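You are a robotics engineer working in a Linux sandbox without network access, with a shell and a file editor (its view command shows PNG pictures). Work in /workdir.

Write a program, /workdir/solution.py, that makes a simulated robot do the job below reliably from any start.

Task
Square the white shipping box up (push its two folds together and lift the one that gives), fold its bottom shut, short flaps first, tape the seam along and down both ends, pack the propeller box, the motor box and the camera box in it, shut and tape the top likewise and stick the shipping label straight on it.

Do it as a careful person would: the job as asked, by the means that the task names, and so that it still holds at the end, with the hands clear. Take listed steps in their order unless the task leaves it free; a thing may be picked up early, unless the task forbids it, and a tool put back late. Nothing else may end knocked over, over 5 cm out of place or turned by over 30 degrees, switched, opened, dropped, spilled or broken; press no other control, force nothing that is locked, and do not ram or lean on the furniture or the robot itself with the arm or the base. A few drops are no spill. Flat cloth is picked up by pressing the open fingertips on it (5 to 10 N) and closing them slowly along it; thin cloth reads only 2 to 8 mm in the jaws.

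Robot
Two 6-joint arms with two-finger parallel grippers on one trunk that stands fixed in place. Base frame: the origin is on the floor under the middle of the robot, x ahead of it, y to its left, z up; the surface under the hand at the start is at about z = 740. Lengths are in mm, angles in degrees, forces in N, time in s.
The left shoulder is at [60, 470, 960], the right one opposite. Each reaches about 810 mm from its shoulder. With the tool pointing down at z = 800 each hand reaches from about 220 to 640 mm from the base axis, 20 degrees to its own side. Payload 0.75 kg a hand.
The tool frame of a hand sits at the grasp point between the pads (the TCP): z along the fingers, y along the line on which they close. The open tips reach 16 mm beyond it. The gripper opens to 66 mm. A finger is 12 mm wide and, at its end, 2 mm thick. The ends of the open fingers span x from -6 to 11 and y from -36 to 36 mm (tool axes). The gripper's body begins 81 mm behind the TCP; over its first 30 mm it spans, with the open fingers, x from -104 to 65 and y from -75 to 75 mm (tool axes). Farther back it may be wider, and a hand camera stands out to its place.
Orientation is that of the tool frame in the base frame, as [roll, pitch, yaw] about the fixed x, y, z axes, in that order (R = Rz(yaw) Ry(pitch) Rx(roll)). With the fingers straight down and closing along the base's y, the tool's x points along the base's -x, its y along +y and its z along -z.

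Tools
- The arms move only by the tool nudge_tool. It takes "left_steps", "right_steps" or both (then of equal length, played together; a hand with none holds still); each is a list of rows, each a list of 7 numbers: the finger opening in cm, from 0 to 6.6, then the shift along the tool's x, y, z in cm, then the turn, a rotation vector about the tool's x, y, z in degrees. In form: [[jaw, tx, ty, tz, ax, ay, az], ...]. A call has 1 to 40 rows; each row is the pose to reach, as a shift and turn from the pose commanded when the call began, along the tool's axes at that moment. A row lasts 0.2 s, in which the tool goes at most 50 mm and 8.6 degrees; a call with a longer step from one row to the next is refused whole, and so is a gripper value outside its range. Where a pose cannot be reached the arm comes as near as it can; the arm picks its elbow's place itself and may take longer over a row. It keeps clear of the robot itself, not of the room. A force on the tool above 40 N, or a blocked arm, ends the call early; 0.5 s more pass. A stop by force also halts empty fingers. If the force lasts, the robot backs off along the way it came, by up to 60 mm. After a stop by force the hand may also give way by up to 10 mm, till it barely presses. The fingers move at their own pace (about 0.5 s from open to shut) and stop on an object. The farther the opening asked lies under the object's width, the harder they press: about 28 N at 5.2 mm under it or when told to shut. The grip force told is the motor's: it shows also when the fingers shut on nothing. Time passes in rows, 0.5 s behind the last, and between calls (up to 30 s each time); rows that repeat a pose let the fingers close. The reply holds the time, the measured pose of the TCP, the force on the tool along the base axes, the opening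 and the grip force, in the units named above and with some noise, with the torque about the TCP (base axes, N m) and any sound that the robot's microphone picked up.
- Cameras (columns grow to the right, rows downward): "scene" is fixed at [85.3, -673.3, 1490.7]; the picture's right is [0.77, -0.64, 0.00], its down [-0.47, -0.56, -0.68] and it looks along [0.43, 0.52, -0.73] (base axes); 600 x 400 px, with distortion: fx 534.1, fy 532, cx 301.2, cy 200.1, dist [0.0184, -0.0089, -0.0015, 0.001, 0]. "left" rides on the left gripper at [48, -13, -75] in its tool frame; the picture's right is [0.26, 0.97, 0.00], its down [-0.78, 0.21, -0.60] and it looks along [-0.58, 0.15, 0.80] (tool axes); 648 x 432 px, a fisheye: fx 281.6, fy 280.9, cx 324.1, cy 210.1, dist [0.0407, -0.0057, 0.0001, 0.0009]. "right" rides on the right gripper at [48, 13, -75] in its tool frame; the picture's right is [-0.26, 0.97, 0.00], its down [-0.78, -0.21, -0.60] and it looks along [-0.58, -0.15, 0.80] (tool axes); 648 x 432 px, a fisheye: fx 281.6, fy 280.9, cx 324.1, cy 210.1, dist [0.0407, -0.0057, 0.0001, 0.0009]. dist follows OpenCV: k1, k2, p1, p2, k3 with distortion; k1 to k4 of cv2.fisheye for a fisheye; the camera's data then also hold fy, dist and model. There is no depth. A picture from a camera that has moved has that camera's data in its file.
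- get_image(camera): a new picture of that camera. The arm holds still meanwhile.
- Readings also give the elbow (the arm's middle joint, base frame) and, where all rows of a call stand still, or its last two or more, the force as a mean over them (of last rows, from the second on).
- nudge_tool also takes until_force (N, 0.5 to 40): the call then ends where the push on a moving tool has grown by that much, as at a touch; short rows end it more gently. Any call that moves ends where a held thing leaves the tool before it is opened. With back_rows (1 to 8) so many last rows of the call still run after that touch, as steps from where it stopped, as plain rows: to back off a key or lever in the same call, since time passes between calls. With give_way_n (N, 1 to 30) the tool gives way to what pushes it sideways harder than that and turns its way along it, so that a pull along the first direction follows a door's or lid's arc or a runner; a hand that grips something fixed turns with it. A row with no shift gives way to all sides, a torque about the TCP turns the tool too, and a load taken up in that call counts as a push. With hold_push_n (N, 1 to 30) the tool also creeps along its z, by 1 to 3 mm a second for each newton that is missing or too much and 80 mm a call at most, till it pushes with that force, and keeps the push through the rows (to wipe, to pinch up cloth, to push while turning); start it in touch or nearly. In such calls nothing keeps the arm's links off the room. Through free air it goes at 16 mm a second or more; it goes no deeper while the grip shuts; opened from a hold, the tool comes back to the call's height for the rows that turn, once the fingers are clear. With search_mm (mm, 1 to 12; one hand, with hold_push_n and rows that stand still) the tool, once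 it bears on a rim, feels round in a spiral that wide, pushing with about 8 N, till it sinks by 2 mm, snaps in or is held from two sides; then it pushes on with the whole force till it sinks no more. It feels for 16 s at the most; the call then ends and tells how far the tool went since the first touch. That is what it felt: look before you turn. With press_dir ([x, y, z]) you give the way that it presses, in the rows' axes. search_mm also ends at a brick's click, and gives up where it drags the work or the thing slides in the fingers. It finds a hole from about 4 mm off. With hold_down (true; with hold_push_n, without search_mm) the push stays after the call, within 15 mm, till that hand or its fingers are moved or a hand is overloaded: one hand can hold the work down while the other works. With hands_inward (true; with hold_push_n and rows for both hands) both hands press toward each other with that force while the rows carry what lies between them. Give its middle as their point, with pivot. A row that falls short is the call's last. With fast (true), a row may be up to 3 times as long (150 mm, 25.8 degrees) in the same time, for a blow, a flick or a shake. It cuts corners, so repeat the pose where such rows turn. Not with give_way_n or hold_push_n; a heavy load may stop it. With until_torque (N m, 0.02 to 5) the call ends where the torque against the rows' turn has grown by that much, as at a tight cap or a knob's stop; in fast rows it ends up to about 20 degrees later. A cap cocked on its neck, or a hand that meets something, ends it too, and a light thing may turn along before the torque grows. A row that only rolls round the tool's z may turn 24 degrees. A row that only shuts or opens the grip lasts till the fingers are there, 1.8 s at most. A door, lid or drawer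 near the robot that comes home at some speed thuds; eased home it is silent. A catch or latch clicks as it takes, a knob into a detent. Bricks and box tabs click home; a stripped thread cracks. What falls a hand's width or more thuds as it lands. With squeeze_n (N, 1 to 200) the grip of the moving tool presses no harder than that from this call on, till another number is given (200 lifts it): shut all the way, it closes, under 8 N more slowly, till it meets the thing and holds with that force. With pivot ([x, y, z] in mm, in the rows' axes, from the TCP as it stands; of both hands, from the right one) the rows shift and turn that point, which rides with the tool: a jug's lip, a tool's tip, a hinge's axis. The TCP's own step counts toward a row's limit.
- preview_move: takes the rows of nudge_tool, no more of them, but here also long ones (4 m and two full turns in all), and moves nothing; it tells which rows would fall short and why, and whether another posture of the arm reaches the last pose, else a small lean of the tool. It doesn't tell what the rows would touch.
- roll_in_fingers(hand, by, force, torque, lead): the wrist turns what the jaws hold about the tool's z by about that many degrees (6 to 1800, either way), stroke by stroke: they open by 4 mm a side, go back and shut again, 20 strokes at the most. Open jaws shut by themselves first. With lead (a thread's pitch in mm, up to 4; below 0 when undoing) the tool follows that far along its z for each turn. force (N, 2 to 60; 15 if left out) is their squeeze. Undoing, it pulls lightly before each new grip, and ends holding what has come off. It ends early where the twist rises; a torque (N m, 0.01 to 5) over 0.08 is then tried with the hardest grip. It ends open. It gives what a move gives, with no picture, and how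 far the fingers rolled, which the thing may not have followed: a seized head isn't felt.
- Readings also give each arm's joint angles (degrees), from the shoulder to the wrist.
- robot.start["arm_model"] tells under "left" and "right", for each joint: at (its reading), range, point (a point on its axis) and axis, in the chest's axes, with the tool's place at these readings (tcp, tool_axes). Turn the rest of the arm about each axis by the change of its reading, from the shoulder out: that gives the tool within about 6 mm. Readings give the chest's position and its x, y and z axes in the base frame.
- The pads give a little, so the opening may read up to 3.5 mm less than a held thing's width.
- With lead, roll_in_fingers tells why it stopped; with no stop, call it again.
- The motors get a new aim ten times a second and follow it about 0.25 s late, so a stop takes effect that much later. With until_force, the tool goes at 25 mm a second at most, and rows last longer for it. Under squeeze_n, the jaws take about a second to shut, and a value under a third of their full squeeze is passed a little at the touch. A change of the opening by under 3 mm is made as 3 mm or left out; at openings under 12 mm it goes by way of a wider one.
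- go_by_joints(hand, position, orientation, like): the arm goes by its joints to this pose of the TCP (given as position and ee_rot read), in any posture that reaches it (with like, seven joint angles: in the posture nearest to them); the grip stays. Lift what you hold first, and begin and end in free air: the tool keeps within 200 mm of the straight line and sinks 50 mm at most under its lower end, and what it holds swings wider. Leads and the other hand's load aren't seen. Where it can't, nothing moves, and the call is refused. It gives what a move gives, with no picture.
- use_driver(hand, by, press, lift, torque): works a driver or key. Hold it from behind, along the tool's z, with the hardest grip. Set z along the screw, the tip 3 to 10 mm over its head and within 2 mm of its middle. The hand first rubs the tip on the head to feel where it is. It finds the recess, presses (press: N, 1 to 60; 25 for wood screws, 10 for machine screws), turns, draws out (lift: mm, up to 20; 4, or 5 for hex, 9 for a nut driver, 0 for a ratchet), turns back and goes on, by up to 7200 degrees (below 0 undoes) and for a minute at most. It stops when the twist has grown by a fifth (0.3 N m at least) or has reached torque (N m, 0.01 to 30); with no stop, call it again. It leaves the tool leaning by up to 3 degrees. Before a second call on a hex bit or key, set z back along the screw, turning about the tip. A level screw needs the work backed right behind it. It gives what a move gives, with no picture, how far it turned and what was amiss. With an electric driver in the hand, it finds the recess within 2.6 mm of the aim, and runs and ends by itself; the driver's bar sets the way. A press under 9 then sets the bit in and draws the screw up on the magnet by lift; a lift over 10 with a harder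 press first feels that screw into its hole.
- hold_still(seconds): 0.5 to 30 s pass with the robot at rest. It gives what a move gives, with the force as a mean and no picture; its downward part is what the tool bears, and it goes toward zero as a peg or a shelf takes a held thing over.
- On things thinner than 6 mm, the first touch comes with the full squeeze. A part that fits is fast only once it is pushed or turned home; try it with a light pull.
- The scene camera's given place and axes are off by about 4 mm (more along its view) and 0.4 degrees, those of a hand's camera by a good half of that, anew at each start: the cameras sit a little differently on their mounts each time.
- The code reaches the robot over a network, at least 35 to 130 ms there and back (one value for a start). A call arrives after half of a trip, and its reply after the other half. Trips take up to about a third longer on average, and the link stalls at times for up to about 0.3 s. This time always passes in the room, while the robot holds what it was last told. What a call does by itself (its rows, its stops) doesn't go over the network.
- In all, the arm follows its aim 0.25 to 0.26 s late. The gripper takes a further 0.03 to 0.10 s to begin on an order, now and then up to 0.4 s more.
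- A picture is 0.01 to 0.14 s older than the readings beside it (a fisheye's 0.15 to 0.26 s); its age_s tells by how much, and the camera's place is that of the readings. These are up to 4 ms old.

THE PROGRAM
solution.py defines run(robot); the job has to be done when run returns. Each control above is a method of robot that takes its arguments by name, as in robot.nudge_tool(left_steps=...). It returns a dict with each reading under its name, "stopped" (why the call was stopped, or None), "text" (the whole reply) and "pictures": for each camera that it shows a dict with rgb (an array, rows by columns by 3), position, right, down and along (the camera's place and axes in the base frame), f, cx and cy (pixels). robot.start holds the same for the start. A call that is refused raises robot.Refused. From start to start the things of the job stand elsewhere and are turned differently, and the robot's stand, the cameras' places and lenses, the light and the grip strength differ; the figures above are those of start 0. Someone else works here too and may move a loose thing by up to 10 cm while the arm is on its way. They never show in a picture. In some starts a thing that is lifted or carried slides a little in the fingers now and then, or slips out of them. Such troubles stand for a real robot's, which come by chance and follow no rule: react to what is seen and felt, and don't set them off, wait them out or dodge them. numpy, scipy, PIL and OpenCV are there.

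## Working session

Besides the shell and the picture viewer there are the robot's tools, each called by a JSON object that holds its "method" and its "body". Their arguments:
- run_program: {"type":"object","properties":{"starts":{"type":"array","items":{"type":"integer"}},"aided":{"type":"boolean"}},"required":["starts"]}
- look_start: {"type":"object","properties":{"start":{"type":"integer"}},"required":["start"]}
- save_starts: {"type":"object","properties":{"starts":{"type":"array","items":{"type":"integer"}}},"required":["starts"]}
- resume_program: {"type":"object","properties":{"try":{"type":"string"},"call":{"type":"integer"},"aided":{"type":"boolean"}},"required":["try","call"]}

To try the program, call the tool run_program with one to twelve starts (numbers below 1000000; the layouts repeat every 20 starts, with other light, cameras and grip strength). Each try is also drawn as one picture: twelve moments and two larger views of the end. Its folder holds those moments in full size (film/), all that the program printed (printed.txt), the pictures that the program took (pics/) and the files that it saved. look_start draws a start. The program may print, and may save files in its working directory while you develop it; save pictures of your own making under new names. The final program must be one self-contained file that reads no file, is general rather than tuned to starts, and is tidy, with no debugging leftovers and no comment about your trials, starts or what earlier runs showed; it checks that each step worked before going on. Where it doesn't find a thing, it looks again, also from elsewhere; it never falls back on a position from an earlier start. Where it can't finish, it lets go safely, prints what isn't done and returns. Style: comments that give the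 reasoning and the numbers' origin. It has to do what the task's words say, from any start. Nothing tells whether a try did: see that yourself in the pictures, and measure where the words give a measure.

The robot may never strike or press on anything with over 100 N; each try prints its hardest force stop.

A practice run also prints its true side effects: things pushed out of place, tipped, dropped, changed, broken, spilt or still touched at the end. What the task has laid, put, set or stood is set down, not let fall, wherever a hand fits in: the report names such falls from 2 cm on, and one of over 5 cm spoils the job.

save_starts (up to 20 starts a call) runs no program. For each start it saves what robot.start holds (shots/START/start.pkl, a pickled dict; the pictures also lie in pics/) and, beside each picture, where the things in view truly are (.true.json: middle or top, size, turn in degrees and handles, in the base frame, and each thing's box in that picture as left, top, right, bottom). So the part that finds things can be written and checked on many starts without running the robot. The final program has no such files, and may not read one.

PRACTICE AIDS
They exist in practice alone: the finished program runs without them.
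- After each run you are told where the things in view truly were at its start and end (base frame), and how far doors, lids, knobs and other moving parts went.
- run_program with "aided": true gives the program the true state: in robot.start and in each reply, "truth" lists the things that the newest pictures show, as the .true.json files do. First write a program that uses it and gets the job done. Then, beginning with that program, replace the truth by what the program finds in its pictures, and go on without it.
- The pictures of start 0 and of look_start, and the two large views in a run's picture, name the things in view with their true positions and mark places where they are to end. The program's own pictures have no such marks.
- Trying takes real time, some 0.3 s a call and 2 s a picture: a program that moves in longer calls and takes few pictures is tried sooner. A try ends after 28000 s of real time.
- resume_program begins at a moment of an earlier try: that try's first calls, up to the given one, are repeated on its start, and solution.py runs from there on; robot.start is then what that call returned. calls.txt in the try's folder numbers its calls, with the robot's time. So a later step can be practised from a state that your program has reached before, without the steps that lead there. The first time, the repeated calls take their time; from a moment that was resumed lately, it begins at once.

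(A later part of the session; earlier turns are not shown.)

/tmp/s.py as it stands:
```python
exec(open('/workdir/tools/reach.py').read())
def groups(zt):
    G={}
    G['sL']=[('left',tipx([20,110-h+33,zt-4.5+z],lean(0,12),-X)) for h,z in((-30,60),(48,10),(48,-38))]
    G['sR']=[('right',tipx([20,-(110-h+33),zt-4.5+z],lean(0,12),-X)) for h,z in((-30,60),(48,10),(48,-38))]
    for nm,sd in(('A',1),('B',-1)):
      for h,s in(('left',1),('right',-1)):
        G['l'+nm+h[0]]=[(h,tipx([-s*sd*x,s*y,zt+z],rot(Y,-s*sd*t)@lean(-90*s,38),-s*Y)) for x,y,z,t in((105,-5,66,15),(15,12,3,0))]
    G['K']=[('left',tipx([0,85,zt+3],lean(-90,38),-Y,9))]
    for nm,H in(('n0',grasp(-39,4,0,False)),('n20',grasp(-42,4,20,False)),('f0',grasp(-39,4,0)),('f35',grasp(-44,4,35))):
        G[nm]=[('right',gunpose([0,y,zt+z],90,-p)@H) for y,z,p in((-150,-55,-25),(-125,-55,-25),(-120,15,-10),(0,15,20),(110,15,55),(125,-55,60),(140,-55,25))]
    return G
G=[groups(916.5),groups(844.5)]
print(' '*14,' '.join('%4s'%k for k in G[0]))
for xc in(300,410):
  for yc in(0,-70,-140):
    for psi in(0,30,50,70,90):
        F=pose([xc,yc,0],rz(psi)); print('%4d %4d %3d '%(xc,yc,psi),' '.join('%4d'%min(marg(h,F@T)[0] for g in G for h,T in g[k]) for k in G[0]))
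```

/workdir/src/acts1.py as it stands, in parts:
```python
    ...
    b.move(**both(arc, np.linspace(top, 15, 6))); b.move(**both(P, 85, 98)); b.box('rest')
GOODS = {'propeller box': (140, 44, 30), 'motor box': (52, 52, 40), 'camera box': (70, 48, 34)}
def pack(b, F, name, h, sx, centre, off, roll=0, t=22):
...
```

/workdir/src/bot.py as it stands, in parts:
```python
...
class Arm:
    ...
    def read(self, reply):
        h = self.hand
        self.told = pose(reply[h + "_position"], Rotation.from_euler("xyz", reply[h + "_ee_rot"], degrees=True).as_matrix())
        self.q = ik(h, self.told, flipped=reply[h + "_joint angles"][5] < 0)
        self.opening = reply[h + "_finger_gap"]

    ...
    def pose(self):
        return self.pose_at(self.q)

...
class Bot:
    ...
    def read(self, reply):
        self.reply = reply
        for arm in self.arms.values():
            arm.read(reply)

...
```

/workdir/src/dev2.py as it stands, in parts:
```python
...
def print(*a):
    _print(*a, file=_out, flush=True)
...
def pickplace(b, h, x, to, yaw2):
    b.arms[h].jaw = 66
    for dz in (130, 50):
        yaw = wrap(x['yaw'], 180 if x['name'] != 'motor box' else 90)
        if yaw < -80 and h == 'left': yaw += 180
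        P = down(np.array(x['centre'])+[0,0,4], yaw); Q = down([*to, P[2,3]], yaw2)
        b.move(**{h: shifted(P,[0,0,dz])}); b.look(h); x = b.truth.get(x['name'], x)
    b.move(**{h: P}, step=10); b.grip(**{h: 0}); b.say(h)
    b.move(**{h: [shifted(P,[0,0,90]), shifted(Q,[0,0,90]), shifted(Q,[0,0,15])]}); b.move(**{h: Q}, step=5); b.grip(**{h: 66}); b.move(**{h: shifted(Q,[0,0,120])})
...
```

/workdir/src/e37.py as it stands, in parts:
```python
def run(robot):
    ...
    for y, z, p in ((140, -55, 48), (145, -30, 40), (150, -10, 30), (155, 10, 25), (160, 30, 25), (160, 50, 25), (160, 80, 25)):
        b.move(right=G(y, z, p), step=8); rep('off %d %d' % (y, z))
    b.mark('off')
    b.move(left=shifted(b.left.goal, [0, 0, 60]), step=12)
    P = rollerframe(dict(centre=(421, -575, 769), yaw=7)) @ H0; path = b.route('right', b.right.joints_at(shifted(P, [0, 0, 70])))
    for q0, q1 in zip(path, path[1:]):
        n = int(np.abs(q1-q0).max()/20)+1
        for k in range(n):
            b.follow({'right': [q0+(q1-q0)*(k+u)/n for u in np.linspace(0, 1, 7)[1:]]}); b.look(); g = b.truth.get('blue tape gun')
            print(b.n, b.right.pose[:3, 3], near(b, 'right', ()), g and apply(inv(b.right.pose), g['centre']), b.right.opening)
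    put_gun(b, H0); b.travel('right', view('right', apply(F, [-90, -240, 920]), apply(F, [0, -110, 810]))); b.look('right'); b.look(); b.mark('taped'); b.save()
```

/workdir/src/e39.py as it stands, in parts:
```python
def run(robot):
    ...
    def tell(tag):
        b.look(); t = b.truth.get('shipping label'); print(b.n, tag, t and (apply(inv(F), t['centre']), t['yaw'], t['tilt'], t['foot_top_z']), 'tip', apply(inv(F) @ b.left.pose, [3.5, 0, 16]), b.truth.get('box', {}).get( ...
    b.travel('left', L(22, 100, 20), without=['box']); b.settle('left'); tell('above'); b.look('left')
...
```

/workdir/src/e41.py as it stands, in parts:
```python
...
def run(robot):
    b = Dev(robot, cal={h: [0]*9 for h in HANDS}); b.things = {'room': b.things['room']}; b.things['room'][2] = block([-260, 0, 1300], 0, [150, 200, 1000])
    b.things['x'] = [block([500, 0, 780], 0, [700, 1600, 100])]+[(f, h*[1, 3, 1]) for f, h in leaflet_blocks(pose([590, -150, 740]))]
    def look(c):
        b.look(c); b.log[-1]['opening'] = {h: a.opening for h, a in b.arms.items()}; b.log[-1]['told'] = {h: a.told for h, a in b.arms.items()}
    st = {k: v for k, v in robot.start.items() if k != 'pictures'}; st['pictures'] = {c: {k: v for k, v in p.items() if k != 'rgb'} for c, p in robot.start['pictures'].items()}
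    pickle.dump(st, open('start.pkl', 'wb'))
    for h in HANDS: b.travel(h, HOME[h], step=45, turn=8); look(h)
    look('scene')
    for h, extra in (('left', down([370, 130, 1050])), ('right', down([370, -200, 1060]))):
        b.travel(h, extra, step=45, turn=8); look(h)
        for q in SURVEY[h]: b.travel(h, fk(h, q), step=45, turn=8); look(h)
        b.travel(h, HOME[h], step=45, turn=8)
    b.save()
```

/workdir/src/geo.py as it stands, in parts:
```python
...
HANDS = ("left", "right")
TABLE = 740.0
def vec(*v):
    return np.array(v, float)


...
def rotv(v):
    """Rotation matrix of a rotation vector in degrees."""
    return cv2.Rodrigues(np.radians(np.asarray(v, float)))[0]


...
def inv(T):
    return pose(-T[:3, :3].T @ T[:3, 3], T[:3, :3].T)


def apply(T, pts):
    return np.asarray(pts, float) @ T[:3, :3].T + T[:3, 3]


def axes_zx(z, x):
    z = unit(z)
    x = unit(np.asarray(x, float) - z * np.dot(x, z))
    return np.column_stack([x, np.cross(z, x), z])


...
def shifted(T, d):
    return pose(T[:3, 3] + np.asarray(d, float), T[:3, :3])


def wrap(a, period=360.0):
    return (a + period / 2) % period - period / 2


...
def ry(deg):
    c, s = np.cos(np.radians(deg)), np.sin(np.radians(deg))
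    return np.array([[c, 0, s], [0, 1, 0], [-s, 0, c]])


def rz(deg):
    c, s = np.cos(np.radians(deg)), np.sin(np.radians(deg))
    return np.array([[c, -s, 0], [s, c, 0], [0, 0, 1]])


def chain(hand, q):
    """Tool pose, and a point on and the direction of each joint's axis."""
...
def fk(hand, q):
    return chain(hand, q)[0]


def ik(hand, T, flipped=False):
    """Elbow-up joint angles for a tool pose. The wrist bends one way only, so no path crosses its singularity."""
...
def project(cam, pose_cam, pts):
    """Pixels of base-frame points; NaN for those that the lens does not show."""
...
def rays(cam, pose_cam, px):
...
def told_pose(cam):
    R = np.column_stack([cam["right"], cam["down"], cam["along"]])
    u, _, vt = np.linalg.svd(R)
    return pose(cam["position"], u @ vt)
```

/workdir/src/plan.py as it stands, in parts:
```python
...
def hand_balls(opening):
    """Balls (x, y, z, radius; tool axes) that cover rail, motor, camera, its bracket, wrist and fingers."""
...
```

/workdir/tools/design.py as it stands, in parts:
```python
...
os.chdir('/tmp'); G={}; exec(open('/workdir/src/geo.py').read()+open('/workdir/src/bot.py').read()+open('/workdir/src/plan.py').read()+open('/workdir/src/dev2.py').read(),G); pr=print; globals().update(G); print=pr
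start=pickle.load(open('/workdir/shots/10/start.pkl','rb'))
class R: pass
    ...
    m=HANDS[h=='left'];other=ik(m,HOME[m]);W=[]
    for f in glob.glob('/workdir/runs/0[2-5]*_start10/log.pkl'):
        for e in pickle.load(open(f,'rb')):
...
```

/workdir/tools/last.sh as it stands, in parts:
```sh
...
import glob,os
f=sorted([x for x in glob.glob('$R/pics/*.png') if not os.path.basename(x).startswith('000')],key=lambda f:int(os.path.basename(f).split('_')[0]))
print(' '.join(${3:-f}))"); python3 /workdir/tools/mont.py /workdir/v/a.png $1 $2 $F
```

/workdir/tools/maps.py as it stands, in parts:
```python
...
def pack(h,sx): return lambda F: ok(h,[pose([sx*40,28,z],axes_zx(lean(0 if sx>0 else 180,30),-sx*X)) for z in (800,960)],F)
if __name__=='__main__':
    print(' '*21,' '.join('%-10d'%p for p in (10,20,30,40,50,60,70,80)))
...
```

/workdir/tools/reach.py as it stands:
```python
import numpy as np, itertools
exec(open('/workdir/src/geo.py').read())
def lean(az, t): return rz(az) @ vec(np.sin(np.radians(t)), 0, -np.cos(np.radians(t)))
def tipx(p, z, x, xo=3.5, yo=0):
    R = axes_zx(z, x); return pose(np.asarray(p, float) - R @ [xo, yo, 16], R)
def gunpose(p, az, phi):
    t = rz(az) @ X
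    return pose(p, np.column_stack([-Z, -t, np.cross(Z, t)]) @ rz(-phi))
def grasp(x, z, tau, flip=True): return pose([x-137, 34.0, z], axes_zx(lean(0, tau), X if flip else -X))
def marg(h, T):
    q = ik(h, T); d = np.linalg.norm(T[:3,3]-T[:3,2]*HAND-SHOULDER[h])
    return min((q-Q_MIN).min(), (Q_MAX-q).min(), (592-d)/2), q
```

View /workdir/v/a.png

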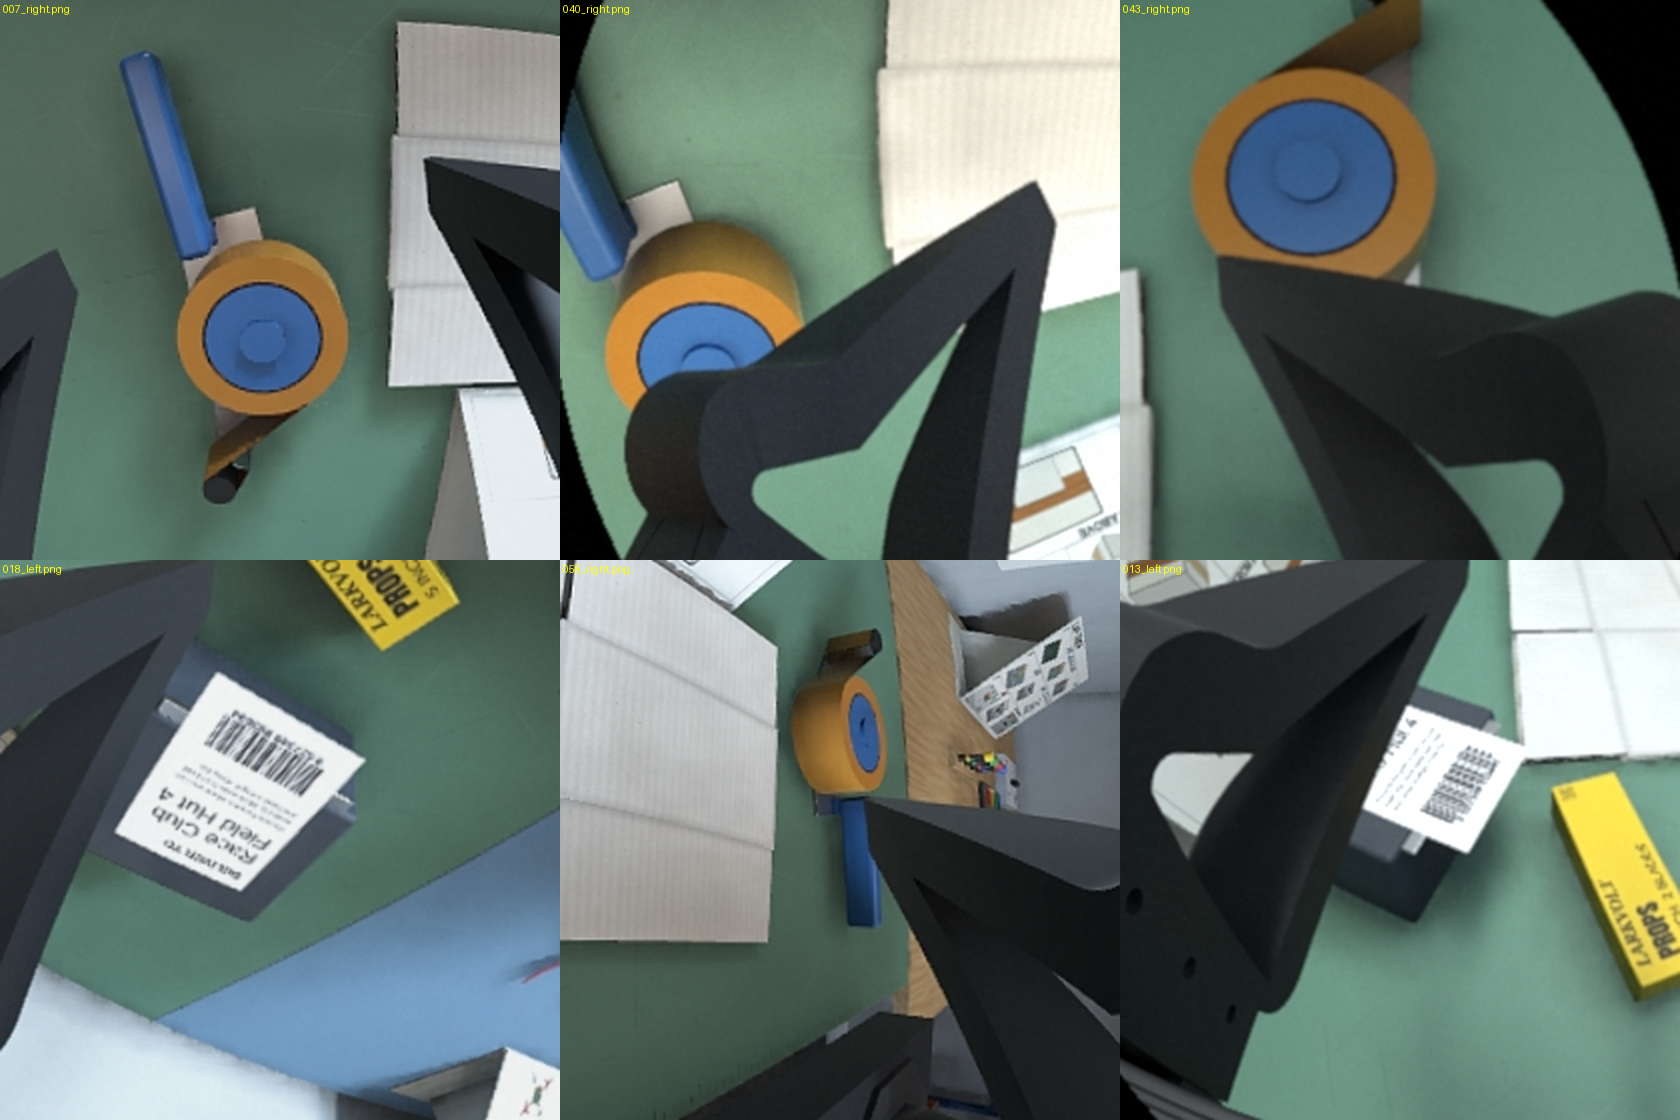

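```bash
cd /workdir; cat > src/see.py <<'E'


# ---------------------------------------------------------------------------------------------------------------
# Seeing. Things are convex solids of known size and colour. Their outlines are matched to the edges in the
# pictures, and one least-squares fit places the things and the cameras (and so corrects the arms' readings).

MAT, WHITE, YELLOW, RED, BLUE, ORANGE, OTHER, UNSEEN = range(8)


def colours(rgb):
    """Colour class of each pixel. Logarithms of channel ratios do not change with brightness."""
    level = np.log(cv2.GaussianBlur(rgb, (0, 0), 0.8).astype(np.float32) + 4)
    green = level[..., 1]
    r, b = level[..., 0] - green, level[..., 2] - green
    mat = (r + b < -0.25) & (r + b > -0.7) & (np.abs(r - b + 0.13) < 0.33)
    lit = green > 3.5
    shade = np.median(green[mat & lit]) if (mat & lit).sum() > 3000 else 4.7
    kinds = {MAT: mat & lit,
             WHITE: (np.abs(r + b) < 0.2) & (np.abs(r - b) < 0.33) & (green > shade - 0.1),
             YELLOW: (b < -0.5) & (r < -0.27 * b) & (r > -0.2),
             ORANGE: (b < -0.47) & (r > -0.27 * b) & (r < -0.9 * b),
             RED: (r > 0.35) & (b > -0.4 * r) & (b < 0.3),
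             BLUE: (b - r > 0.6) & (b > 0.22)}
    return np.select(list(kinds.values()), list(kinds), OTHER).astype(np.uint8)


class Unknown:
    """Numbers that the pictures have to tell, with what is expected of them beforehand and how surely."""

    def __init__(self, spread, value=0.0):
        self.spread = np.array(spread, float)
        self.value = np.zeros(len(self.spread)) + value
        self.expected = self.value.copy()

    def expect(self, value):
        self.value, self.expected = np.array(value, float), np.array(value, float)


def nudged(v):
    return pose(v[:3], rotv(v[3:6]))


class Shot:
    """A picture, and the camera's pose as a function of the unknowns. `balls` cover the robot."""

    def __init__(self, picture, carrier, unknowns, balls):
        self.lens, self.rgb, self.carrier = picture, picture["rgb"], carrier
        self.play = Unknown([0.7] * 3 + [0.12] * 3)
        self.unknowns = [*unknowns, self.play]
        height, width = self.rgb.shape[:2]
        coarse = np.mgrid[2:height:4, 2:width:4][::-1].transpose(1, 2, 0)
        T = self.frames()[0]
        sight = rays(picture, T, coarse)
        balls = balls[np.linalg.norm(balls[:, :3] - T[:3, 3], axis=1) > balls[:, 3] + 12]
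        to_ball = balls[:, :3] - T[:3, 3]
        distance = np.linalg.norm(to_ball, axis=1)
        cover = np.cos(np.arcsin(balls[:, 3] / distance) + np.radians(1.5))
        hidden = (sight @ (to_ball.T / distance) > cover).any(axis=1)
        # The fisheyes are black beyond some 63 degrees from their axis.
        hidden |= sight @ T[:3, 2] < np.cos(np.radians(61))
        self.kind = colours(self.rgb)
        self.kind[cv2.resize(hidden.reshape(coarse.shape[:2]).astype(np.uint8), (width, height), interpolation=cv2.INTER_NEAREST) > 0] = UNSEEN

    def frames(self):
        return [self.carrier() @ nudged(self.play.value)]

    def pixels(self, points):
        return project(self.lens, self.frames()[0], points)

    def kind_at(self, px):
        px = np.clip(px, -9, 9999).astype(np.float32)
        return cv2.remap(self.kind, px[..., 0], px[..., 1], cv2.INTER_NEAREST, borderValue=UNSEEN)


def cuboid(size, centre=(0, 0, 0)):
    return np.array([[x, y, z] for x in (-0.5, 0.5) for y in (-0.5, 0.5) for z in (-0.5, 0.5)]) * size + centre


class Thing:
    """A rigid thing on the table: `where` holds x, y and its turn. `levels` are heights at which it is sought."""

    def __init__(self, name, shapes, height, levels, turns):
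        self.name, self.shapes, self.height, self.levels, self.turns = name, shapes, height, levels, turns
        self.where = Unknown([60, 60, 30])
        self.unknowns = [self.where]

    def frame(self):
        x, y, turn = self.where.value[:3]
        return pose([x, y, self.height], rz(turn))

    def frames(self):
        return [self.frame()] * len(self.shapes)

    def solids(self):
        return [(apply(T, corners), colour) for T, (corners, colour) in zip(self.frames(), self.shapes)]


def outline(corners, eye):
    """The silhouette of a convex solid: its corners from the eye, and outward normals of the planes through its sides."""
    sight = corners - eye
    middle = sight.mean(axis=0)
    flat = sight @ axes_zx(middle, [0.3, 0.9, 0.1])
    flat = 1000 * flat[:, :2] / np.maximum(flat[:, 2:], 5)
    ring = sight[cv2.convexHull(flat.astype(np.float32), returnPoints=False).ravel()]
    normals = np.cross(ring, np.roll(ring, -1, axis=0))
    normals /= np.maximum(np.linalg.norm(normals, axis=1, keepdims=True), 1e-9)
    return ring, normals * -np.sign(normals @ middle)[:, None]


def within(normals, sight):
    return (sight @ normals.T < 0).all(axis=1)


def edge_matches(shot, things, others, reach):
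    """Samples the things' outlines and seeks each sample's edge up to `reach` pixels along its normal.

    Gives per thing: the solid's number, the point, its normal, and how far out the edge was seen (pixels; NaN if not).
    """
    T, f = shot.frames()[0], shot.lens["f"]
    eye = T[:3, 3]
    cones = [(thing, k, colour, *outline(corners, eye)) for thing in [*things, *others] for k, (corners, colour) in enumerate(thing.solids())]
    found = {}
    for thing in things:
        parts = []
        for owner, k, colour, ring, normals in cones:
            if owner is thing:
                side = np.roll(ring, -1, axis=0) - ring
                ends = np.cumsum(np.linalg.norm(np.cross(ring, side), axis=1) / (ring ** 2).sum(axis=1) * f)
                along = np.interp(np.arange(2.0, ends[-1], 4.0), np.r_[0, ends], np.arange(len(ends) + 1))
                i = along.astype(int)
                parts.append(np.column_stack([ring[i] + (along - i)[:, None] * side[i], normals[i], np.tile([k, colour], (len(i), 1))]))
        sight, normal, (solid, colour) = (lambda a: (a[:, :3], a[:, 3:6], a[:, 6:].T.astype(int)))(np.vstack(parts))
        pixel = np.linalg.norm(sight, axis=1, keepdims=True) / f
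        free = sight @ T[:3, 2] > 0.3 * f * pixel[:, 0]
        for out in (0.3, 4 + reach / 2):
            for cone in cones:
                free &= ~within(cone[4], sight + out * pixel * normal)
        px = project(shot.lens, T, eye + sight)
        free &= shot.kind_at(px[None])[0] != UNSEEN if len(px) else free
        if free.sum() < 3:
            continue
        sight, normal, solid, colour, pixel, px = (a[free] for a in (sight, normal, solid, colour, pixel, px))
        across = project(shot.lens, T, eye + sight + pixel * normal) - px
        steps = np.arange(-reach - 4, reach + 4.1, 0.5)
        line = (px[:, None] + across[:, None] * steps[:, None]).astype(np.float32)
        kind = shot.kind_at(line)
        inside, outside = kind == colour[:, None], (kind != colour[:, None]) & (kind != UNSEEN)
        rgb = cv2.remap(shot.rgb, line[..., 0], line[..., 1], cv2.INTER_LINEAR).astype(np.float32)
        change = np.linalg.norm(rgb[:, 10:-6] - rgb[:, 6:-10], axis=2)
        steps = steps[8:-8]
        score = change * (inside[:, :-16] & inside[:, 3:-13] & outside[:, 16:] & outside[:, 13:-3]) * np.exp(-(steps / reach) ** 2)
        rows, j = np.arange(len(px)), np.clip(score.argmax(axis=1), 1, len(steps) - 2)
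        before, peak, after = (change[rows, j + d] for d in (-1, 0, 1))
        offset = steps[j] + 0.5 * np.clip(0.5 * (before - after) / np.minimum(before - 2 * peak + after, -1e-3), -1, 1)
        good = (score.max(axis=1) > 8) & (peak >= np.maximum(before, after) - 2)
        found[thing] = (solid, eye + sight, normal, np.where(good, offset, np.nan))
    return found


def twists(owner, columns, size):
    """How the owner's frames shift and turn (about the origin) with each of the free unknowns."""
    back = np.array([inv(T) for T in owner.frames()])
    out = np.zeros((len(back), 6, size))
    for unknown in owner.unknowns:
        for k, column in enumerate(columns.get(unknown, ())):
            unknown.value[k] += 1e-3
            D = (np.array(owner.frames()) @ back - np.eye(4)) / 1e-3
            unknown.value[k] -= 1e-3
            out[:, :, column] = np.column_stack([D[:, :3, 3], D[:, 2, 1], D[:, 0, 2], D[:, 1, 0]])
    return out


def adjust(matches, free, scatter):
    """One robust Gauss-Newton step on the `free` unknowns. `matches` holds what edge_matches gave for each shot."""
    ends = np.cumsum([len(u.value) for u in free])
    columns = {u: range(end - len(u.value), end) for u, end in zip(free, ends)}
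    moves = {thing: twists(thing, columns, ends[-1]) for thing in {t for found in matches.values() for t in found}}
    J, offsets = [np.zeros((0, ends[-1]))], [np.zeros(0)]
    for shot, found in matches.items():
        eye, camera = shot.frames()[0][:3, 3], twists(shot, columns, ends[-1])
        for thing, match in found.items():
            solid, point, normal, offset = (a[np.isfinite(match[3])] for a in match)
            slope = normal * shot.lens["f"] / np.linalg.norm(point - eye, axis=1, keepdims=True)
            J.append(np.einsum("ni,nik->nk", np.hstack([slope, np.cross(point, slope)]), (moves[thing] - camera)[solid]))
            offsets.append(offset)
    J, offsets = np.vstack(J), np.concatenate(offsets)
    firm = np.concatenate([u.spread for u in free]) ** -2.0
    pull = firm * np.concatenate([u.expected - u.value for u in free])
    step = np.zeros(ends[-1])
    for soft in scatter * vec(4, 2, 1.4, 1, 1):
        weight = 1 / (soft ** 2 + (offsets - J @ step) ** 2) / 3
        normal_matrix = J.T @ (weight[:, None] * J) + np.diag(firm)
        step = np.linalg.solve(normal_matrix, J.T @ (weight * offsets) + pull)
    doubt = np.sqrt(np.diag(np.linalg.inv(normal_matrix)))
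    for u in free:
        u.value += step[columns[u]]
        u.doubt = doubt[columns[u]]


def fit(shots, things, others=(), also=(), reaches=(14, 10, 7, 5, 3, 3)):
    """Fits the things (and the unknowns in `also`) to the shots; each then has the share of its outline that was met."""
    free = [u for thing in things for u in thing.unknowns] + [shot.play for shot in shots] + list(also)
    for reach in reaches:
        matches = {shot: edge_matches(shot, things, others, reach) for shot in shots}
        adjust(matches, free, max(0.5, reach / 7))
    for thing in things:
        offsets = np.concatenate([found[thing][3] for found in matches.values() if thing in found] + [np.full(10, np.nan)])
        thing.met = np.mean(np.abs(np.nan_to_num(offsets, nan=9)) < 1.5)


def seek(shots, thing, x_range, y_range, turns, cell=4.0):
    """Puts the thing where its cross-sections have its colour in all shots and their surroundings have not."""
    thing.where.value[:3] = 0
    solids = thing.solids()
    rim = int(max(np.linalg.norm(corners[:, :2], axis=1).max() for corners, _ in solids) / cell) + 7
    xs, ys = (np.arange(low - rim * cell, high + rim * cell, cell) for low, high in (x_range, y_range))
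    scores = np.zeros((len(turns), len(xs), len(ys)), np.float32)
    for z, colour in thing.levels:
        grid = np.stack([*np.meshgrid(xs, ys, indexing="ij"), np.full(scores.shape[1:], z)], axis=2).reshape(-1, 3)
        votes, voters = np.full(scores.shape[1:], 0.1, np.float32), np.full(scores.shape[1:], 0.3, np.float32)
        for shot in shots:
            kind = shot.kind_at(shot.pixels(grid).reshape(len(xs), len(ys), 2))
            votes += kind == colour
            voters += kind != UNSEEN
        section = []
        for corners in (corners for corners, c in solids if c == colour):
            height = corners[:, 2] - z
            section += [p for p, h in zip(corners, height) if abs(h) < 7]
            section += [a + (b - a) * ha / (ha - hb) for a, ha in zip(corners, height) for b, hb in zip(corners, height) if ha < 0 < hb]
        for k, turn in enumerate(turns):
            ring = cv2.convexHull(np.round(16 * ((np.array(section) @ rz(turn).T)[:, 1::-1] / cell + rim)).astype(np.int32))
            body = cv2.fillConvexPoly(np.zeros((2 * rim + 1,) * 2, np.uint8), ring, 1, shift=4)
            around = cv2.dilate(body, np.ones((9, 9), np.uint8)) - body
            inner = body - cv2.erode(body, np.ones((13, 13), np.uint8))
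            scores[k] += cv2.filter2D((votes / voters) ** 2, -1, inner / inner.sum() - around / around.sum())
    scores = scores[:, rim:-rim, rim:-rim] / len(thing.levels)
    k, i, j = np.unravel_index(scores.argmax(), scores.shape)
    thing.where.expect([xs[i + rim], ys[j + rim], turns[k], *thing.where.value[3:]])
    return scores.max()


def blobs(shot, thing):
    """Sight lines (camera axes) to patches on the mat that have the thing's colour and about its size."""
    (corners, colour), T = thing.shapes[0], shot.frames()[0]
    patch = cv2.morphologyEx((shot.kind == colour).astype(np.uint8), cv2.MORPH_CLOSE, np.ones((5, 5), np.uint8))
    found = []
    for contour in cv2.findContours(patch, cv2.RETR_EXTERNAL, cv2.CHAIN_APPROX_SIMPLE)[0]:
        moments = cv2.moments(cv2.convexHull(contour))
        if moments["m00"] < 100:
            continue
        px = vec(moments["m10"], moments["m01"]) / moments["m00"]
        sight = rays(shot.lens, T, px)[0]
        distance = (thing.height - T[2, 3]) / min(sight[2], -0.05)
        ring = contour[:, 0] - px
        around = shot.kind_at((px + ring * (1 + 5 / np.linalg.norm(ring + 1e-3, axis=1, keepdims=True)))[None])
        area = moments["m00"] * (distance / shot.lens["f"]) ** 2 / np.prod(np.ptp(corners, axis=0)[:2])
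        if np.mean(around == MAT) > 0.6 and 0.5 < area < 2.5 and distance < 1100:
            found.append((sight @ T[:3, :3], T[:3, 3] + distance * sight))
    return found


def rough_fit(shots, goods, unknowns):
    """A first correction of the readings, which may be 8 degrees off, from the middles of the coloured boxes."""
    seen = {(shot, thing): blobs(shot, thing) for shot in shots for thing in goods}
    for thing in goods:
        spots = np.array([spot[:2] for shot in shots for _, spot in seen[shot, thing]]).reshape(-1, 2)
        spots = spots[(np.abs(spots - [400, 150]) < [300, 350]).all(axis=1)]
        if len(spots):
            support = np.exp(-np.linalg.norm(spots[:, None] - spots, axis=2) ** 2 / 60 ** 2).sum(axis=1)
            thing.where.expect([*spots[support.argmax()], 0])
    for gate in (80, 50, 30, 20, 12):
        matches = {shot: {} for shot in shots}
        for (shot, thing), patches in seen.items():
            T, middle = shot.frames()[0], thing.frame()[:3, 3]
            axes = axes_zx(middle - T[:3, 3], T[:3, 0])
            for sight, _ in patches:
                offset = shot.lens["f"] * (T[:3, :3] @ sight) @ axes[:, :2]
                if np.linalg.norm(offset) < gate:
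                    matches[shot][thing] = (np.zeros(2, int), np.array([middle, middle]), axes[:, :2].T, offset)
        adjust(matches, [thing.where for thing in goods] + unknowns, gate / 10)
E
cat > src/things.py <<'E'


# ---------------------------------------------------------------------------------------------------------------
# The things of the job; sizes as measured in the pictures.

LONG, SHORT, CARD, FLAP = 220.0, 150.0, 3.5, 75.0
LONG_HINGE, SHORT_HINGE = 50.5, 46.5     # from the middle of the walls; the short flaps fold under the long ones


class Box(Thing):
    """The shipping box. Its y runs along the long walls, its z along the tube, toward the flaps that are worked on.

    `where` holds x, y, turn and the corner angle (0 flat, 90 square); `flaps` the angles (0 upright, 90 shut) of
    those flaps at +y, -y, +x and -x. It lies on the long wall at -x, stands on its open flaps, or on its shut bottom.
    """

    def __init__(self):
        shapes = []
        for length, hinge in ((SHORT, SHORT_HINGE), (SHORT, SHORT_HINGE), (LONG, LONG_HINGE), (LONG, LONG_HINGE)):
            flap = cuboid([CARD, length - 6, FLAP], [CARD / 2, 0, FLAP / 2])
            shapes += [(cuboid([CARD, length, 2 * hinge], [CARD / 2, 0, 0]), WHITE), (flap, WHITE), (flap, WHITE)]
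        super().__init__("shipping box", shapes, None, None, None)
        self.where, self.flaps = Unknown([60, 60, 30, 10], [0, 0, 0, 2]), Unknown([0.1] * 4)
        self.unknowns = [self.where, self.flaps]
        self.rest("lying")

    def rest(self, stance):
        self.stance = stance
        self.height = TABLE + {"lying": CARD, "on flaps": LONG_HINGE + FLAP, "on bottom": LONG_HINGE + CARD / 2}[stance]
        self.levels = [(self.height + dz, WHITE) for dz in ((3,) if stance == "lying" else (-40, 40))]

    @property
    def corner(self):
        return self.where.value[3]

    def frame(self):
        """At the middle of the tube. While it lies, x and y of `where` are those of the wall that it lies on."""
        T = super().frame()
        return T @ pose(R=ry(-90)) @ pose(rz(self.corner) @ (-SHORT / 2 * Y)) if self.stance == "lying" else T

    def frames(self):
        middle, across = self.frame(), rz(self.corner) @ -Y
        walls = [pose(LONG / 2 * Y, rz(self.corner)), pose(-LONG / 2 * Y, rz(self.corner + 180)),
                 pose(SHORT / 2 * across), pose(-SHORT / 2 * across, rz(180))]
        below = 90 * (self.stance == "on bottom")
        frames = []
        for wall, hinge, angle in zip(walls, (SHORT_HINGE, SHORT_HINGE, LONG_HINGE, LONG_HINGE), self.flaps.value):
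            wall, inset = middle @ wall, pose(-CARD / 2 * X)
            frames += [wall, wall @ pose([CARD / 2, 0, hinge], ry(-angle)) @ inset,
                       wall @ pose([CARD / 2, 0, -hinge], np.diag([1, -1, -1]) @ ry(-below)) @ inset]
        return frames


def small_box(name, size, colour):
    thing = Thing(name, [(cuboid(size), colour)], TABLE + size[2] / 2, [(TABLE + size[2] - 8, colour)], np.arange(-90, 90, 5))
    thing.size = vec(*size)
    return thing


def tape_gun():
    """As it lies: x from the handle to the head, z across the roll."""
    roll = np.array([rz(a) @ [54, 0, z] for a in range(0, 360, 15) for z in (-24, 24)]) + [35, 7, 0]
    handle = np.vstack([cuboid(size, [-90, -17, 0]) for size in ([126, 22, 24], [122, 12, 34])])
    return Thing("tape gun", [(roll, ORANGE), (handle, BLUE)], TABLE + 29, [(TABLE + 50, ORANGE), (TABLE + 40, BLUE)], np.arange(-45, 61, 4))


def shipping_label():
    """On its feeder: x points from the free end toward the end that sticks."""
    return Thing("label", [(cuboid([114, 76, 0.2]), WHITE)], TABLE + 75, [(TABLE + 75, WHITE)], np.arange(-60, 61, 4))


def leaflet():
    """Stands like a roof; only the side toward the robot is modelled, with the origin under the ridge."""
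    sheet = np.array([[x, y, z] for y in (-210, 210) for x, z in ((-96.5, 0), (-96, 0), (0, 265), (0.5, 265))])
    return Thing("leaflet", [(sheet, WHITE)], TABLE, [], np.arange(-30, 31, 4))
E
cat > tools/sv.py <<'E'
import sys,json,pickle,glob,os
for m in ('geo','bot','plan','see','things'): exec(open('/workdir/src/%s.py'%m).read())
np.set_printoptions(suppress=True,linewidth=200,precision=2)
def armballs(h,q,opening):
    T,points,_=chain(h,q);local=hand_balls(opening);al=np.linspace(0,1,7)[:,None]
    links=np.vstack([points[1]+al[2:]*(points[2]-points[1]),points[2]+al[1:]*(points[3]-points[2])])
    return np.vstack([np.column_stack([apply(T,local[:,:3]),local[:,3]]),np.column_stack([links,np.full(len(links),36)])])
def load(run,spread=None,model=None):
    L=pickle.load(open(run+'/log.pkl','rb'));st=pickle.load(open(run+'/start.pkl','rb'));fs=sorted(glob.glob(run+'/pics/*.png'))[3:]
    err={h:Unknown(spread or [1,1,1,3,3,3,4,4,3]) for h in HANDS};eye={c:Unknown([2]*3+[.25]*3) for c in HANDS};eye['scene']=Unknown([4,4,6,.4,.4,.4])
    mount={h:inv(pose(st[h+'_position'],Rotation.from_euler('xyz',st[h+'_ee_rot'],degrees=True).as_matrix()))@told_pose(st['pictures'][h]) for h in HANDS}
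    shots=[];truth={}
    model=model or (lambda c,q,v: shifted(fk(c,q+v[:6]),v[6:9]))
    for e,f in zip(L,fs):
        p=dict(e['pic']);p['rgb']=cv2.imread(f)[:,:,::-1].copy();c=e['cam'];truth.update(e['truth'])
        B=np.vstack([armballs(h,e['q'][h],e['opening'][h]) for h in HANDS])
        if c=='scene': s=Shot(p,lambda T=told_pose(p):T@nudged(eye['scene'].value),[eye[c]],B)
        else:
            q=ik(c,told_pose(p)@inv(mount[c]));s=Shot(p,lambda c=c,q=q:model(c,q,err[c].value)@mount[c]@nudged(eye[c].value),[err[c],eye[c]],B);s.q=q
        s.cam=c;shots.append(s)
    return shots,err,eye,truth
PAL=np.array([[0,110,0],[255,255,255],[255,255,0],[255,0,0],[0,0,255],[255,140,0],[90,90,90],[0,0,0]],np.uint8)
def grid(ims,cols):
    h=max(i.shape[0] for i in ims);w=max(i.shape[1] for i in ims);W=np.zeros((h*((len(ims)+cols-1)//cols),w*cols,3),np.uint8)
    for k,i in enumerate(ims): W[k//cols*h:k//cols*h+i.shape[0],k%cols*w:k%cols*w+i.shape[1]]=i
    return W
def draw(shots,things,others=(),cols=3,sc=1,reach=3,mask=False):
    ims=[]
    for s in shots:
        v=s.rgb.copy()
        if mask: v=(v*.5+PAL[s.kind]*.5).astype(np.uint8)
        v=cv2.resize(v,None,fx=sc,fy=sc)
        for t,(k,P,n,o) in edge_matches(s,things,others,reach).items():
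            for p,r in zip(s.pixels(P),o): cv2.circle(v,tuple(((p+.5)*sc-.5).round().astype(int).tolist()),1,(255,0,255) if abs(r)<1 else (0,255,255) if abs(r)<99 else (255,0,0),-1)
        ims.append(v)
    cv2.imwrite('/workdir/v/a.png',grid(ims,cols)[:,:,::-1])
def survey(shots,err,eye):
    goods=[small_box('propeller box',(140,44,30),YELLOW),small_box('motor box',(52,52,40),RED),small_box('camera box',(70,48,34),BLUE)]
    U=[*err.values(),*eye.values()];rough_fit(shots,goods,U)
    box,gun,lab=Box(),tape_gun(),shipping_label();sc=[]
    for g in goods: sc.append(seek(shots,g,g.where.value[0]+vec(-40,40),g.where.value[1]+vec(-40,40),g.turns))
    sc.append(seek(shots,box,(220,560),(-300,20),np.arange(-45,46,3)));sc.append(seek(shots,gun,(280,640),(-680,-350),gun.turns));sc.append(seek(shots,lab,(360,720),(-50,330),lab.turns))
    things=goods+[box,gun,lab];fit(shots,things,also=U);return things,np.array(sc)
RUNS=sorted(glob.glob('/workdir/runs/05[78]_start*'))
if __name__=='__main__':
  for run in [r for r in RUNS if r[-2:] in sys.argv[1:] or len(sys.argv)<2]:
    t0=time.time();shots,err,eye,truth=load(run);t1=time.time();things,sc=survey(shots,err,eye)
    out=[]
    for t,n,per,off in zip(things,('propeller box','motor box','camera box','box','blue tape gun','shipping label'),(180,90,180,360,360,360),(0,0,0,90,0,90)):
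        x=truth[n];out.append('%5.1f %5.1f %5.1f m%.2f'%(*(t.where.value[:2]-x['centre'][:2]),wrap(t.where.value[2]-x['yaw']-off,per),t.met))
    print(run[-2:],' |'.join(out),sc,'%.0f %.0fs'%(t1-t0,time.time()-t1))
    if len(sys.argv)==2: print({h:u.value for h,u in err.items()},{h:u.value for h,u in eye.items()});draw([shots[k] for k in (2,5,6,13,15,17)],things,mask=True)
E
python3 tools/sv.py 30
```

```text
30   0.2  -1.5  -0.3 m0.87 | -0.3  -1.3  -0.4 m0.78 |  0.2  -0.9  -0.2 m0.72 | -1.1  -1.3  -0.4 m0.81 | -1.9   0.4   0.6 m0.73 |  0.0  -2.2  -0.3 m0.77 [0.81 0.7  0.48 0.84 0.31 0.84] 0 2s
{'left': array([ 1.51, -0.39,  0.42, -5.54, -1.37, -1.78, -1.6 ,  2.6 , -0.71]), 'right': array([-0.01, -0.19,  0.62, -0.55,  0.87,  2.68,  4.05,  0.02, -0.5 ])} {'left': array([ 1.63,  1.26, -4.38,  0.07,  0.2 ,  0.1 ]), 'right': array([ 1.02, -1.01,  2.68, -0.03, -0.01, -0.  ]), 'scene': array([-1.63,  5.39,  0.02,  0.24,  0.08,  0.33])}
```

View /workdir/v/a.png

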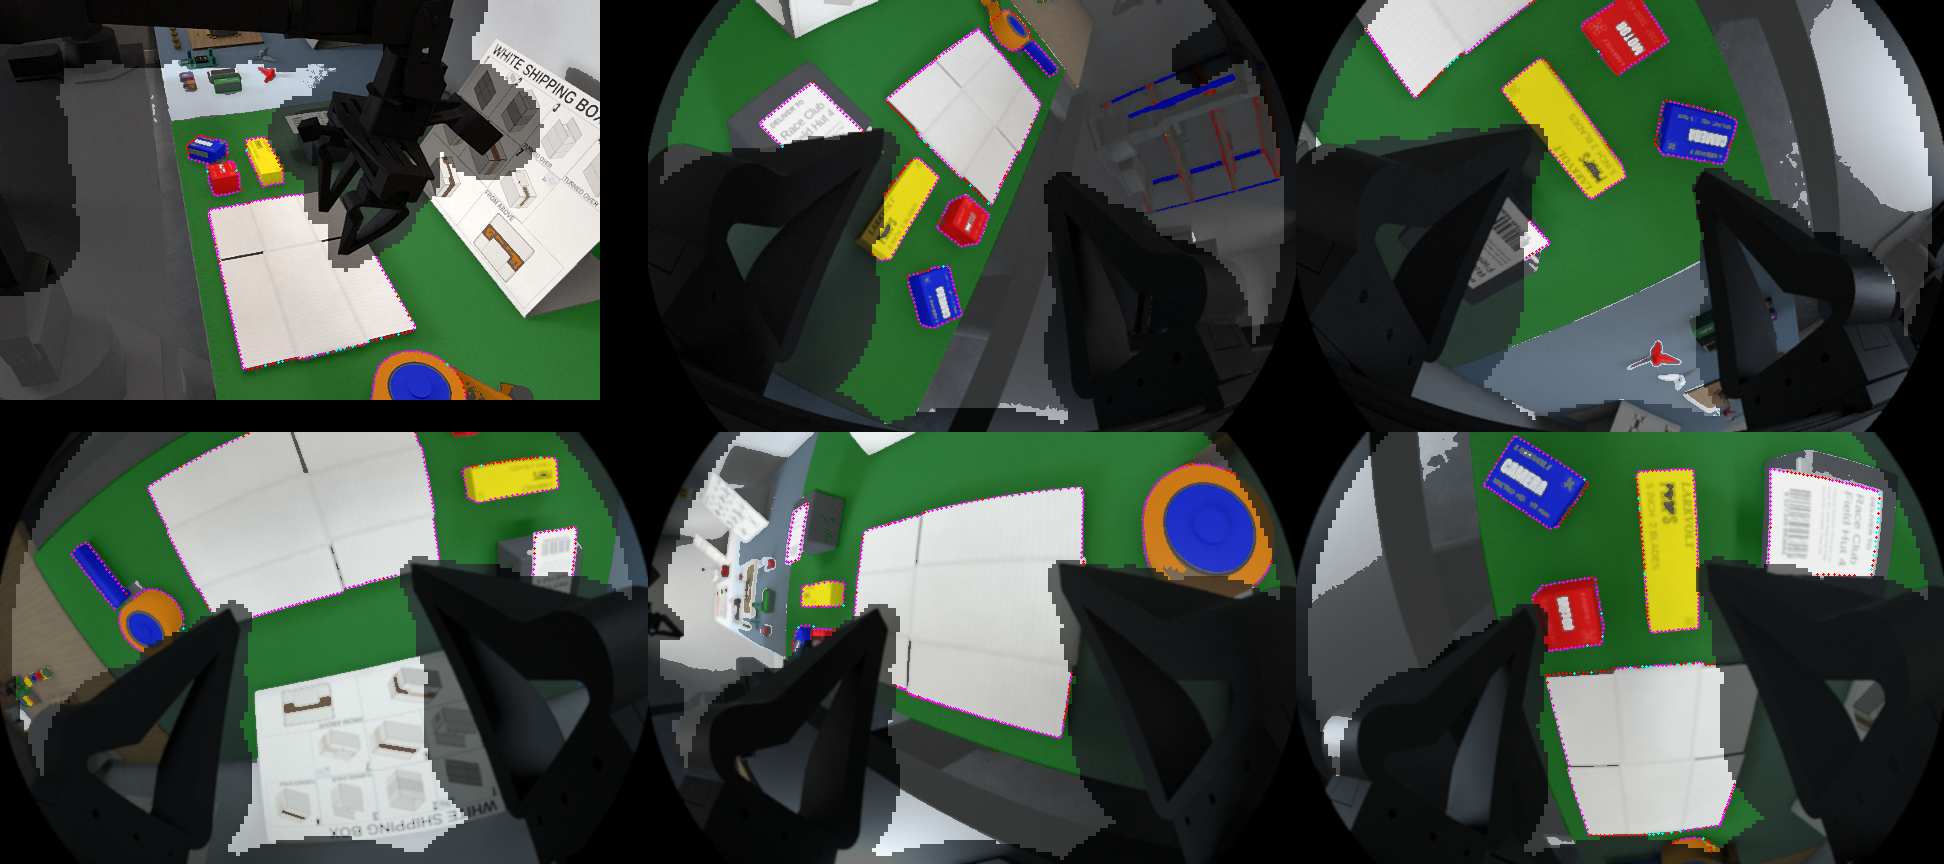

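```bash
cd /workdir; python3 tools/sv.py
```

```text
20  -0.5   1.0  -0.1 m0.89 | -1.5   0.6   0.4 m0.85 | -0.9  -0.3   0.3 m0.73 | -0.5   1.3  -0.5 m0.67 |  1.3   1.8   0.9 m0.74 | -0.7   1.2   0.1 m0.50 [0.78 0.6  0.43 0.62 0.34 0.61] 0 2s
21  -3.5   2.3   0.1 m0.91 | -4.1   2.0   0.2 m0.83 | -4.1   2.7   0.6 m0.84 | -3.5   1.8  -0.7 m0.79 | -2.8   4.2   0.9 m0.66 | -4.4   2.1  -0.1 m0.76 [0.8  0.64 0.5  0.81 0.3  0.77] 0 2s
22  -5.8   1.6  -0.1 m0.86 | -6.3   1.9  -0.0 m0.86 | -6.4   2.7   0.1 m0.75 | -4.8   1.5  -0.1 m0.80 | -5.8   4.2   0.6 m0.62 | -6.6   1.8   0.0 m0.79 [0.8  0.68 0.51 0.74 0.29 0.8 ] 0 2s
23  -4.5   2.1   0.2 m0.84 | -5.1   2.1   0.0 m0.79 | -5.7   2.8   0.3 m0.76 | -2.3   1.4   0.6 m0.81 |  0.2   4.1   1.0 m0.71 | -4.4   3.0   0.8 m0.78 [0.81 0.68 0.46 0.78 0.2  0.79] 0 2s
24  -1.4   3.5  -0.5 m0.84 | -2.1   2.5  -0.2 m0.81 | -2.8   3.8   0.5 m0.62 | -1.7   3.1  -0.3 m0.77 |  1.0   5.8   1.2 m0.63 | -1.9   4.4  -0.3 m0.77 [0.66 0.68 0.37 0.8  0.18 0.85] 0 2s
25  -3.9   4.8   0.8 m0.80 | -2.8   5.9   1.3 m0.76 | -0.5   4.9   0.1 m0.71 |  0.7   5.9   0.4 m0.80 |  6.6   8.1   2.0 m0.68 | -3.3   6.5   0.2 m0.77 [0.58 0.6  0.53 0.75 0.42 0.75] 0 2s
26  -0.0   1.4  -0.2 m0.90 |  0.1   0.9  -0.6 m0.79 | -0.4   1.6  -0.1 m0.74 |  0.5   1.2  -0.2 m0.77 |  0.4   2.9   1.0 m0.59 | -0.3   1.4  -0.1 m0.75 [0.83 0.61 0.39 0.77 0.22 0.82] 0 2s
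27  -1.3   2.1  -0.3 m0.88 | -1.5   1.6   0.1 m0.89 | -1.3   1.5   0.6 m0.85 | -0.3   1.1   0.6 m0.80 |  2.6   2.8   1.0 m0.74 | -1.1   2.1  -0.1 m0.75 [0.81 0.68 0.48 0.82 0.22 0.86] 0 2s
28  -3.4   3.4   0.3 m0.88 | -2.7   2.3  -0.1 m0.87 | -4.0   3.3  -0.1 m0.84 | -2.7   2.6  -0.2 m0.85 | -0.8   3.8   1.8 m0.71 | -3.4   2.8  -0.3 m0.81 [0.82 0.65 0.55 0.82 0.28 0.81] 0 2s
29   0.2   3.2   0.4 m0.88 |  0.7   4.6   0.2 m0.86 | -5.3  -4.9 -36.6 m0.17 |  2.5   2.6   0.5 m0.79 |  6.8   5.5   1.4 m0.67 | -0.7   4.0   0.1 m0.77 [0.78 0.59 0.47 0.74 0.3  0.77] 0 2s
30   0.2  -1.5  -0.3 m0.87 | -0.3  -1.3  -0.4 m0.78 |  0.2  -0.9  -0.2 m0.72 | -1.1  -1.3  -0.4 m0.81 | -1.9   0.4   0.6 m0.73 |  0.0  -2.2  -0.3 m0.77 [0.81 0.7  0.48 0.84 0.31 0.84] 0 2s
31   2.4   1.2  -0.4 m0.90 |  2.4   0.6   0.6 m0.82 |  1.7   0.3  -0.1 m0.65 |  1.7   1.9  -0.6 m0.84 |  1.9   1.7   1.1 m0.72 |  2.1   0.5  -0.0 m0.81 [0.69 0.65 0.45 0.75 0.33 0.85] 0 2s
32  -2.0   2.7   0.4 m0.91 | -2.7   1.6  -0.3 m0.83 | -2.5   2.7  -0.3 m0.86 | -2.6   3.0   0.0 m0.81 |  0.3   3.3   1.4 m0.71 | -1.2   2.5   0.0 m0.75 [0.84 0.66 0.57 0.85 0.25 0.81] 0 2s
33   4.2   0.5  -0.2 m0.89 |  4.2   0.7   0.5 m0.84 |  4.5   1.3  -0.1 m0.83 |  3.2   0.5  -0.2 m0.79 |  3.5   2.3   0.9 m0.71 |  4.0   0.4  -0.0 m0.79 [0.76 0.69 0.52 0.79 0.28 0.84] 0 2s
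34  -0.0   3.0   0.6 m0.89 |  0.2   1.9   0.5 m0.89 | -0.6   1.8   0.5 m0.67 |  1.0   2.4  -0.0 m0.82 |  5.2   4.1   1.0 m0.74 | -0.9   2.9   0.3 m0.75 [0.7  0.64 0.41 0.74 0.38 0.74] 0 2s
35  -4.6   1.8   0.0 m0.82 | -6.2   1.9   0.1 m0.84 | -5.5   1.7   0.8 m0.73 | -3.2   2.3  -0.2 m0.81 | -0.4   4.2   1.7 m0.58 | -6.2   3.0  -0.2 m0.81 [0.79 0.62 0.43 0.76 0.31 0.81] 0 2s
36  -5.0   5.6   0.3 m0.81 | -3.6   5.7   0.3 m0.91 | -4.0   5.1   0.8 m0.83 | -1.2   4.8  -0.1 m0.66 |  2.6   6.5   1.2 m0.63 | -3.2   7.9   0.3 m0.60 [0.7  0.7  0.5  0.56 0.31 0.78] 0 2s
37  -0.1  -1.2  -0.1 m0.86 | -0.5  -1.1  -0.3 m0.89 |  0.7  -0.9   0.1 m0.79 | -1.1  -1.1   0.2 m0.78 | -1.2   0.3   1.0 m0.69 | -0.6  -1.7  -0.6 m0.73 [0.64 0.66 0.4  0.8  0.26 0.79] 0 2s
38  -2.6   1.7   0.8 m0.91 | -2.4   0.6   0.8 m0.83 | -3.9   1.7   0.2 m0.82 |  0.9   1.7   0.7 m0.68 |  3.7   6.0   1.8 m0.67 | -3.5   3.4   0.2 m0.69 [0.78 0.61 0.54 0.7  0.25 0.84] 0 2s
39  -2.0   0.7  -0.6 m0.88 | -1.6   0.6  -0.1 m0.85 | -2.0   0.7  -0.2 m0.81 | -2.0   1.7   0.1 m0.75 | -1.9   4.3   0.9 m0.68 | -2.2   0.7  -0.2 m0.74 [0.69 0.72 0.48 0.79 0.25 0.79] 0 2s
```

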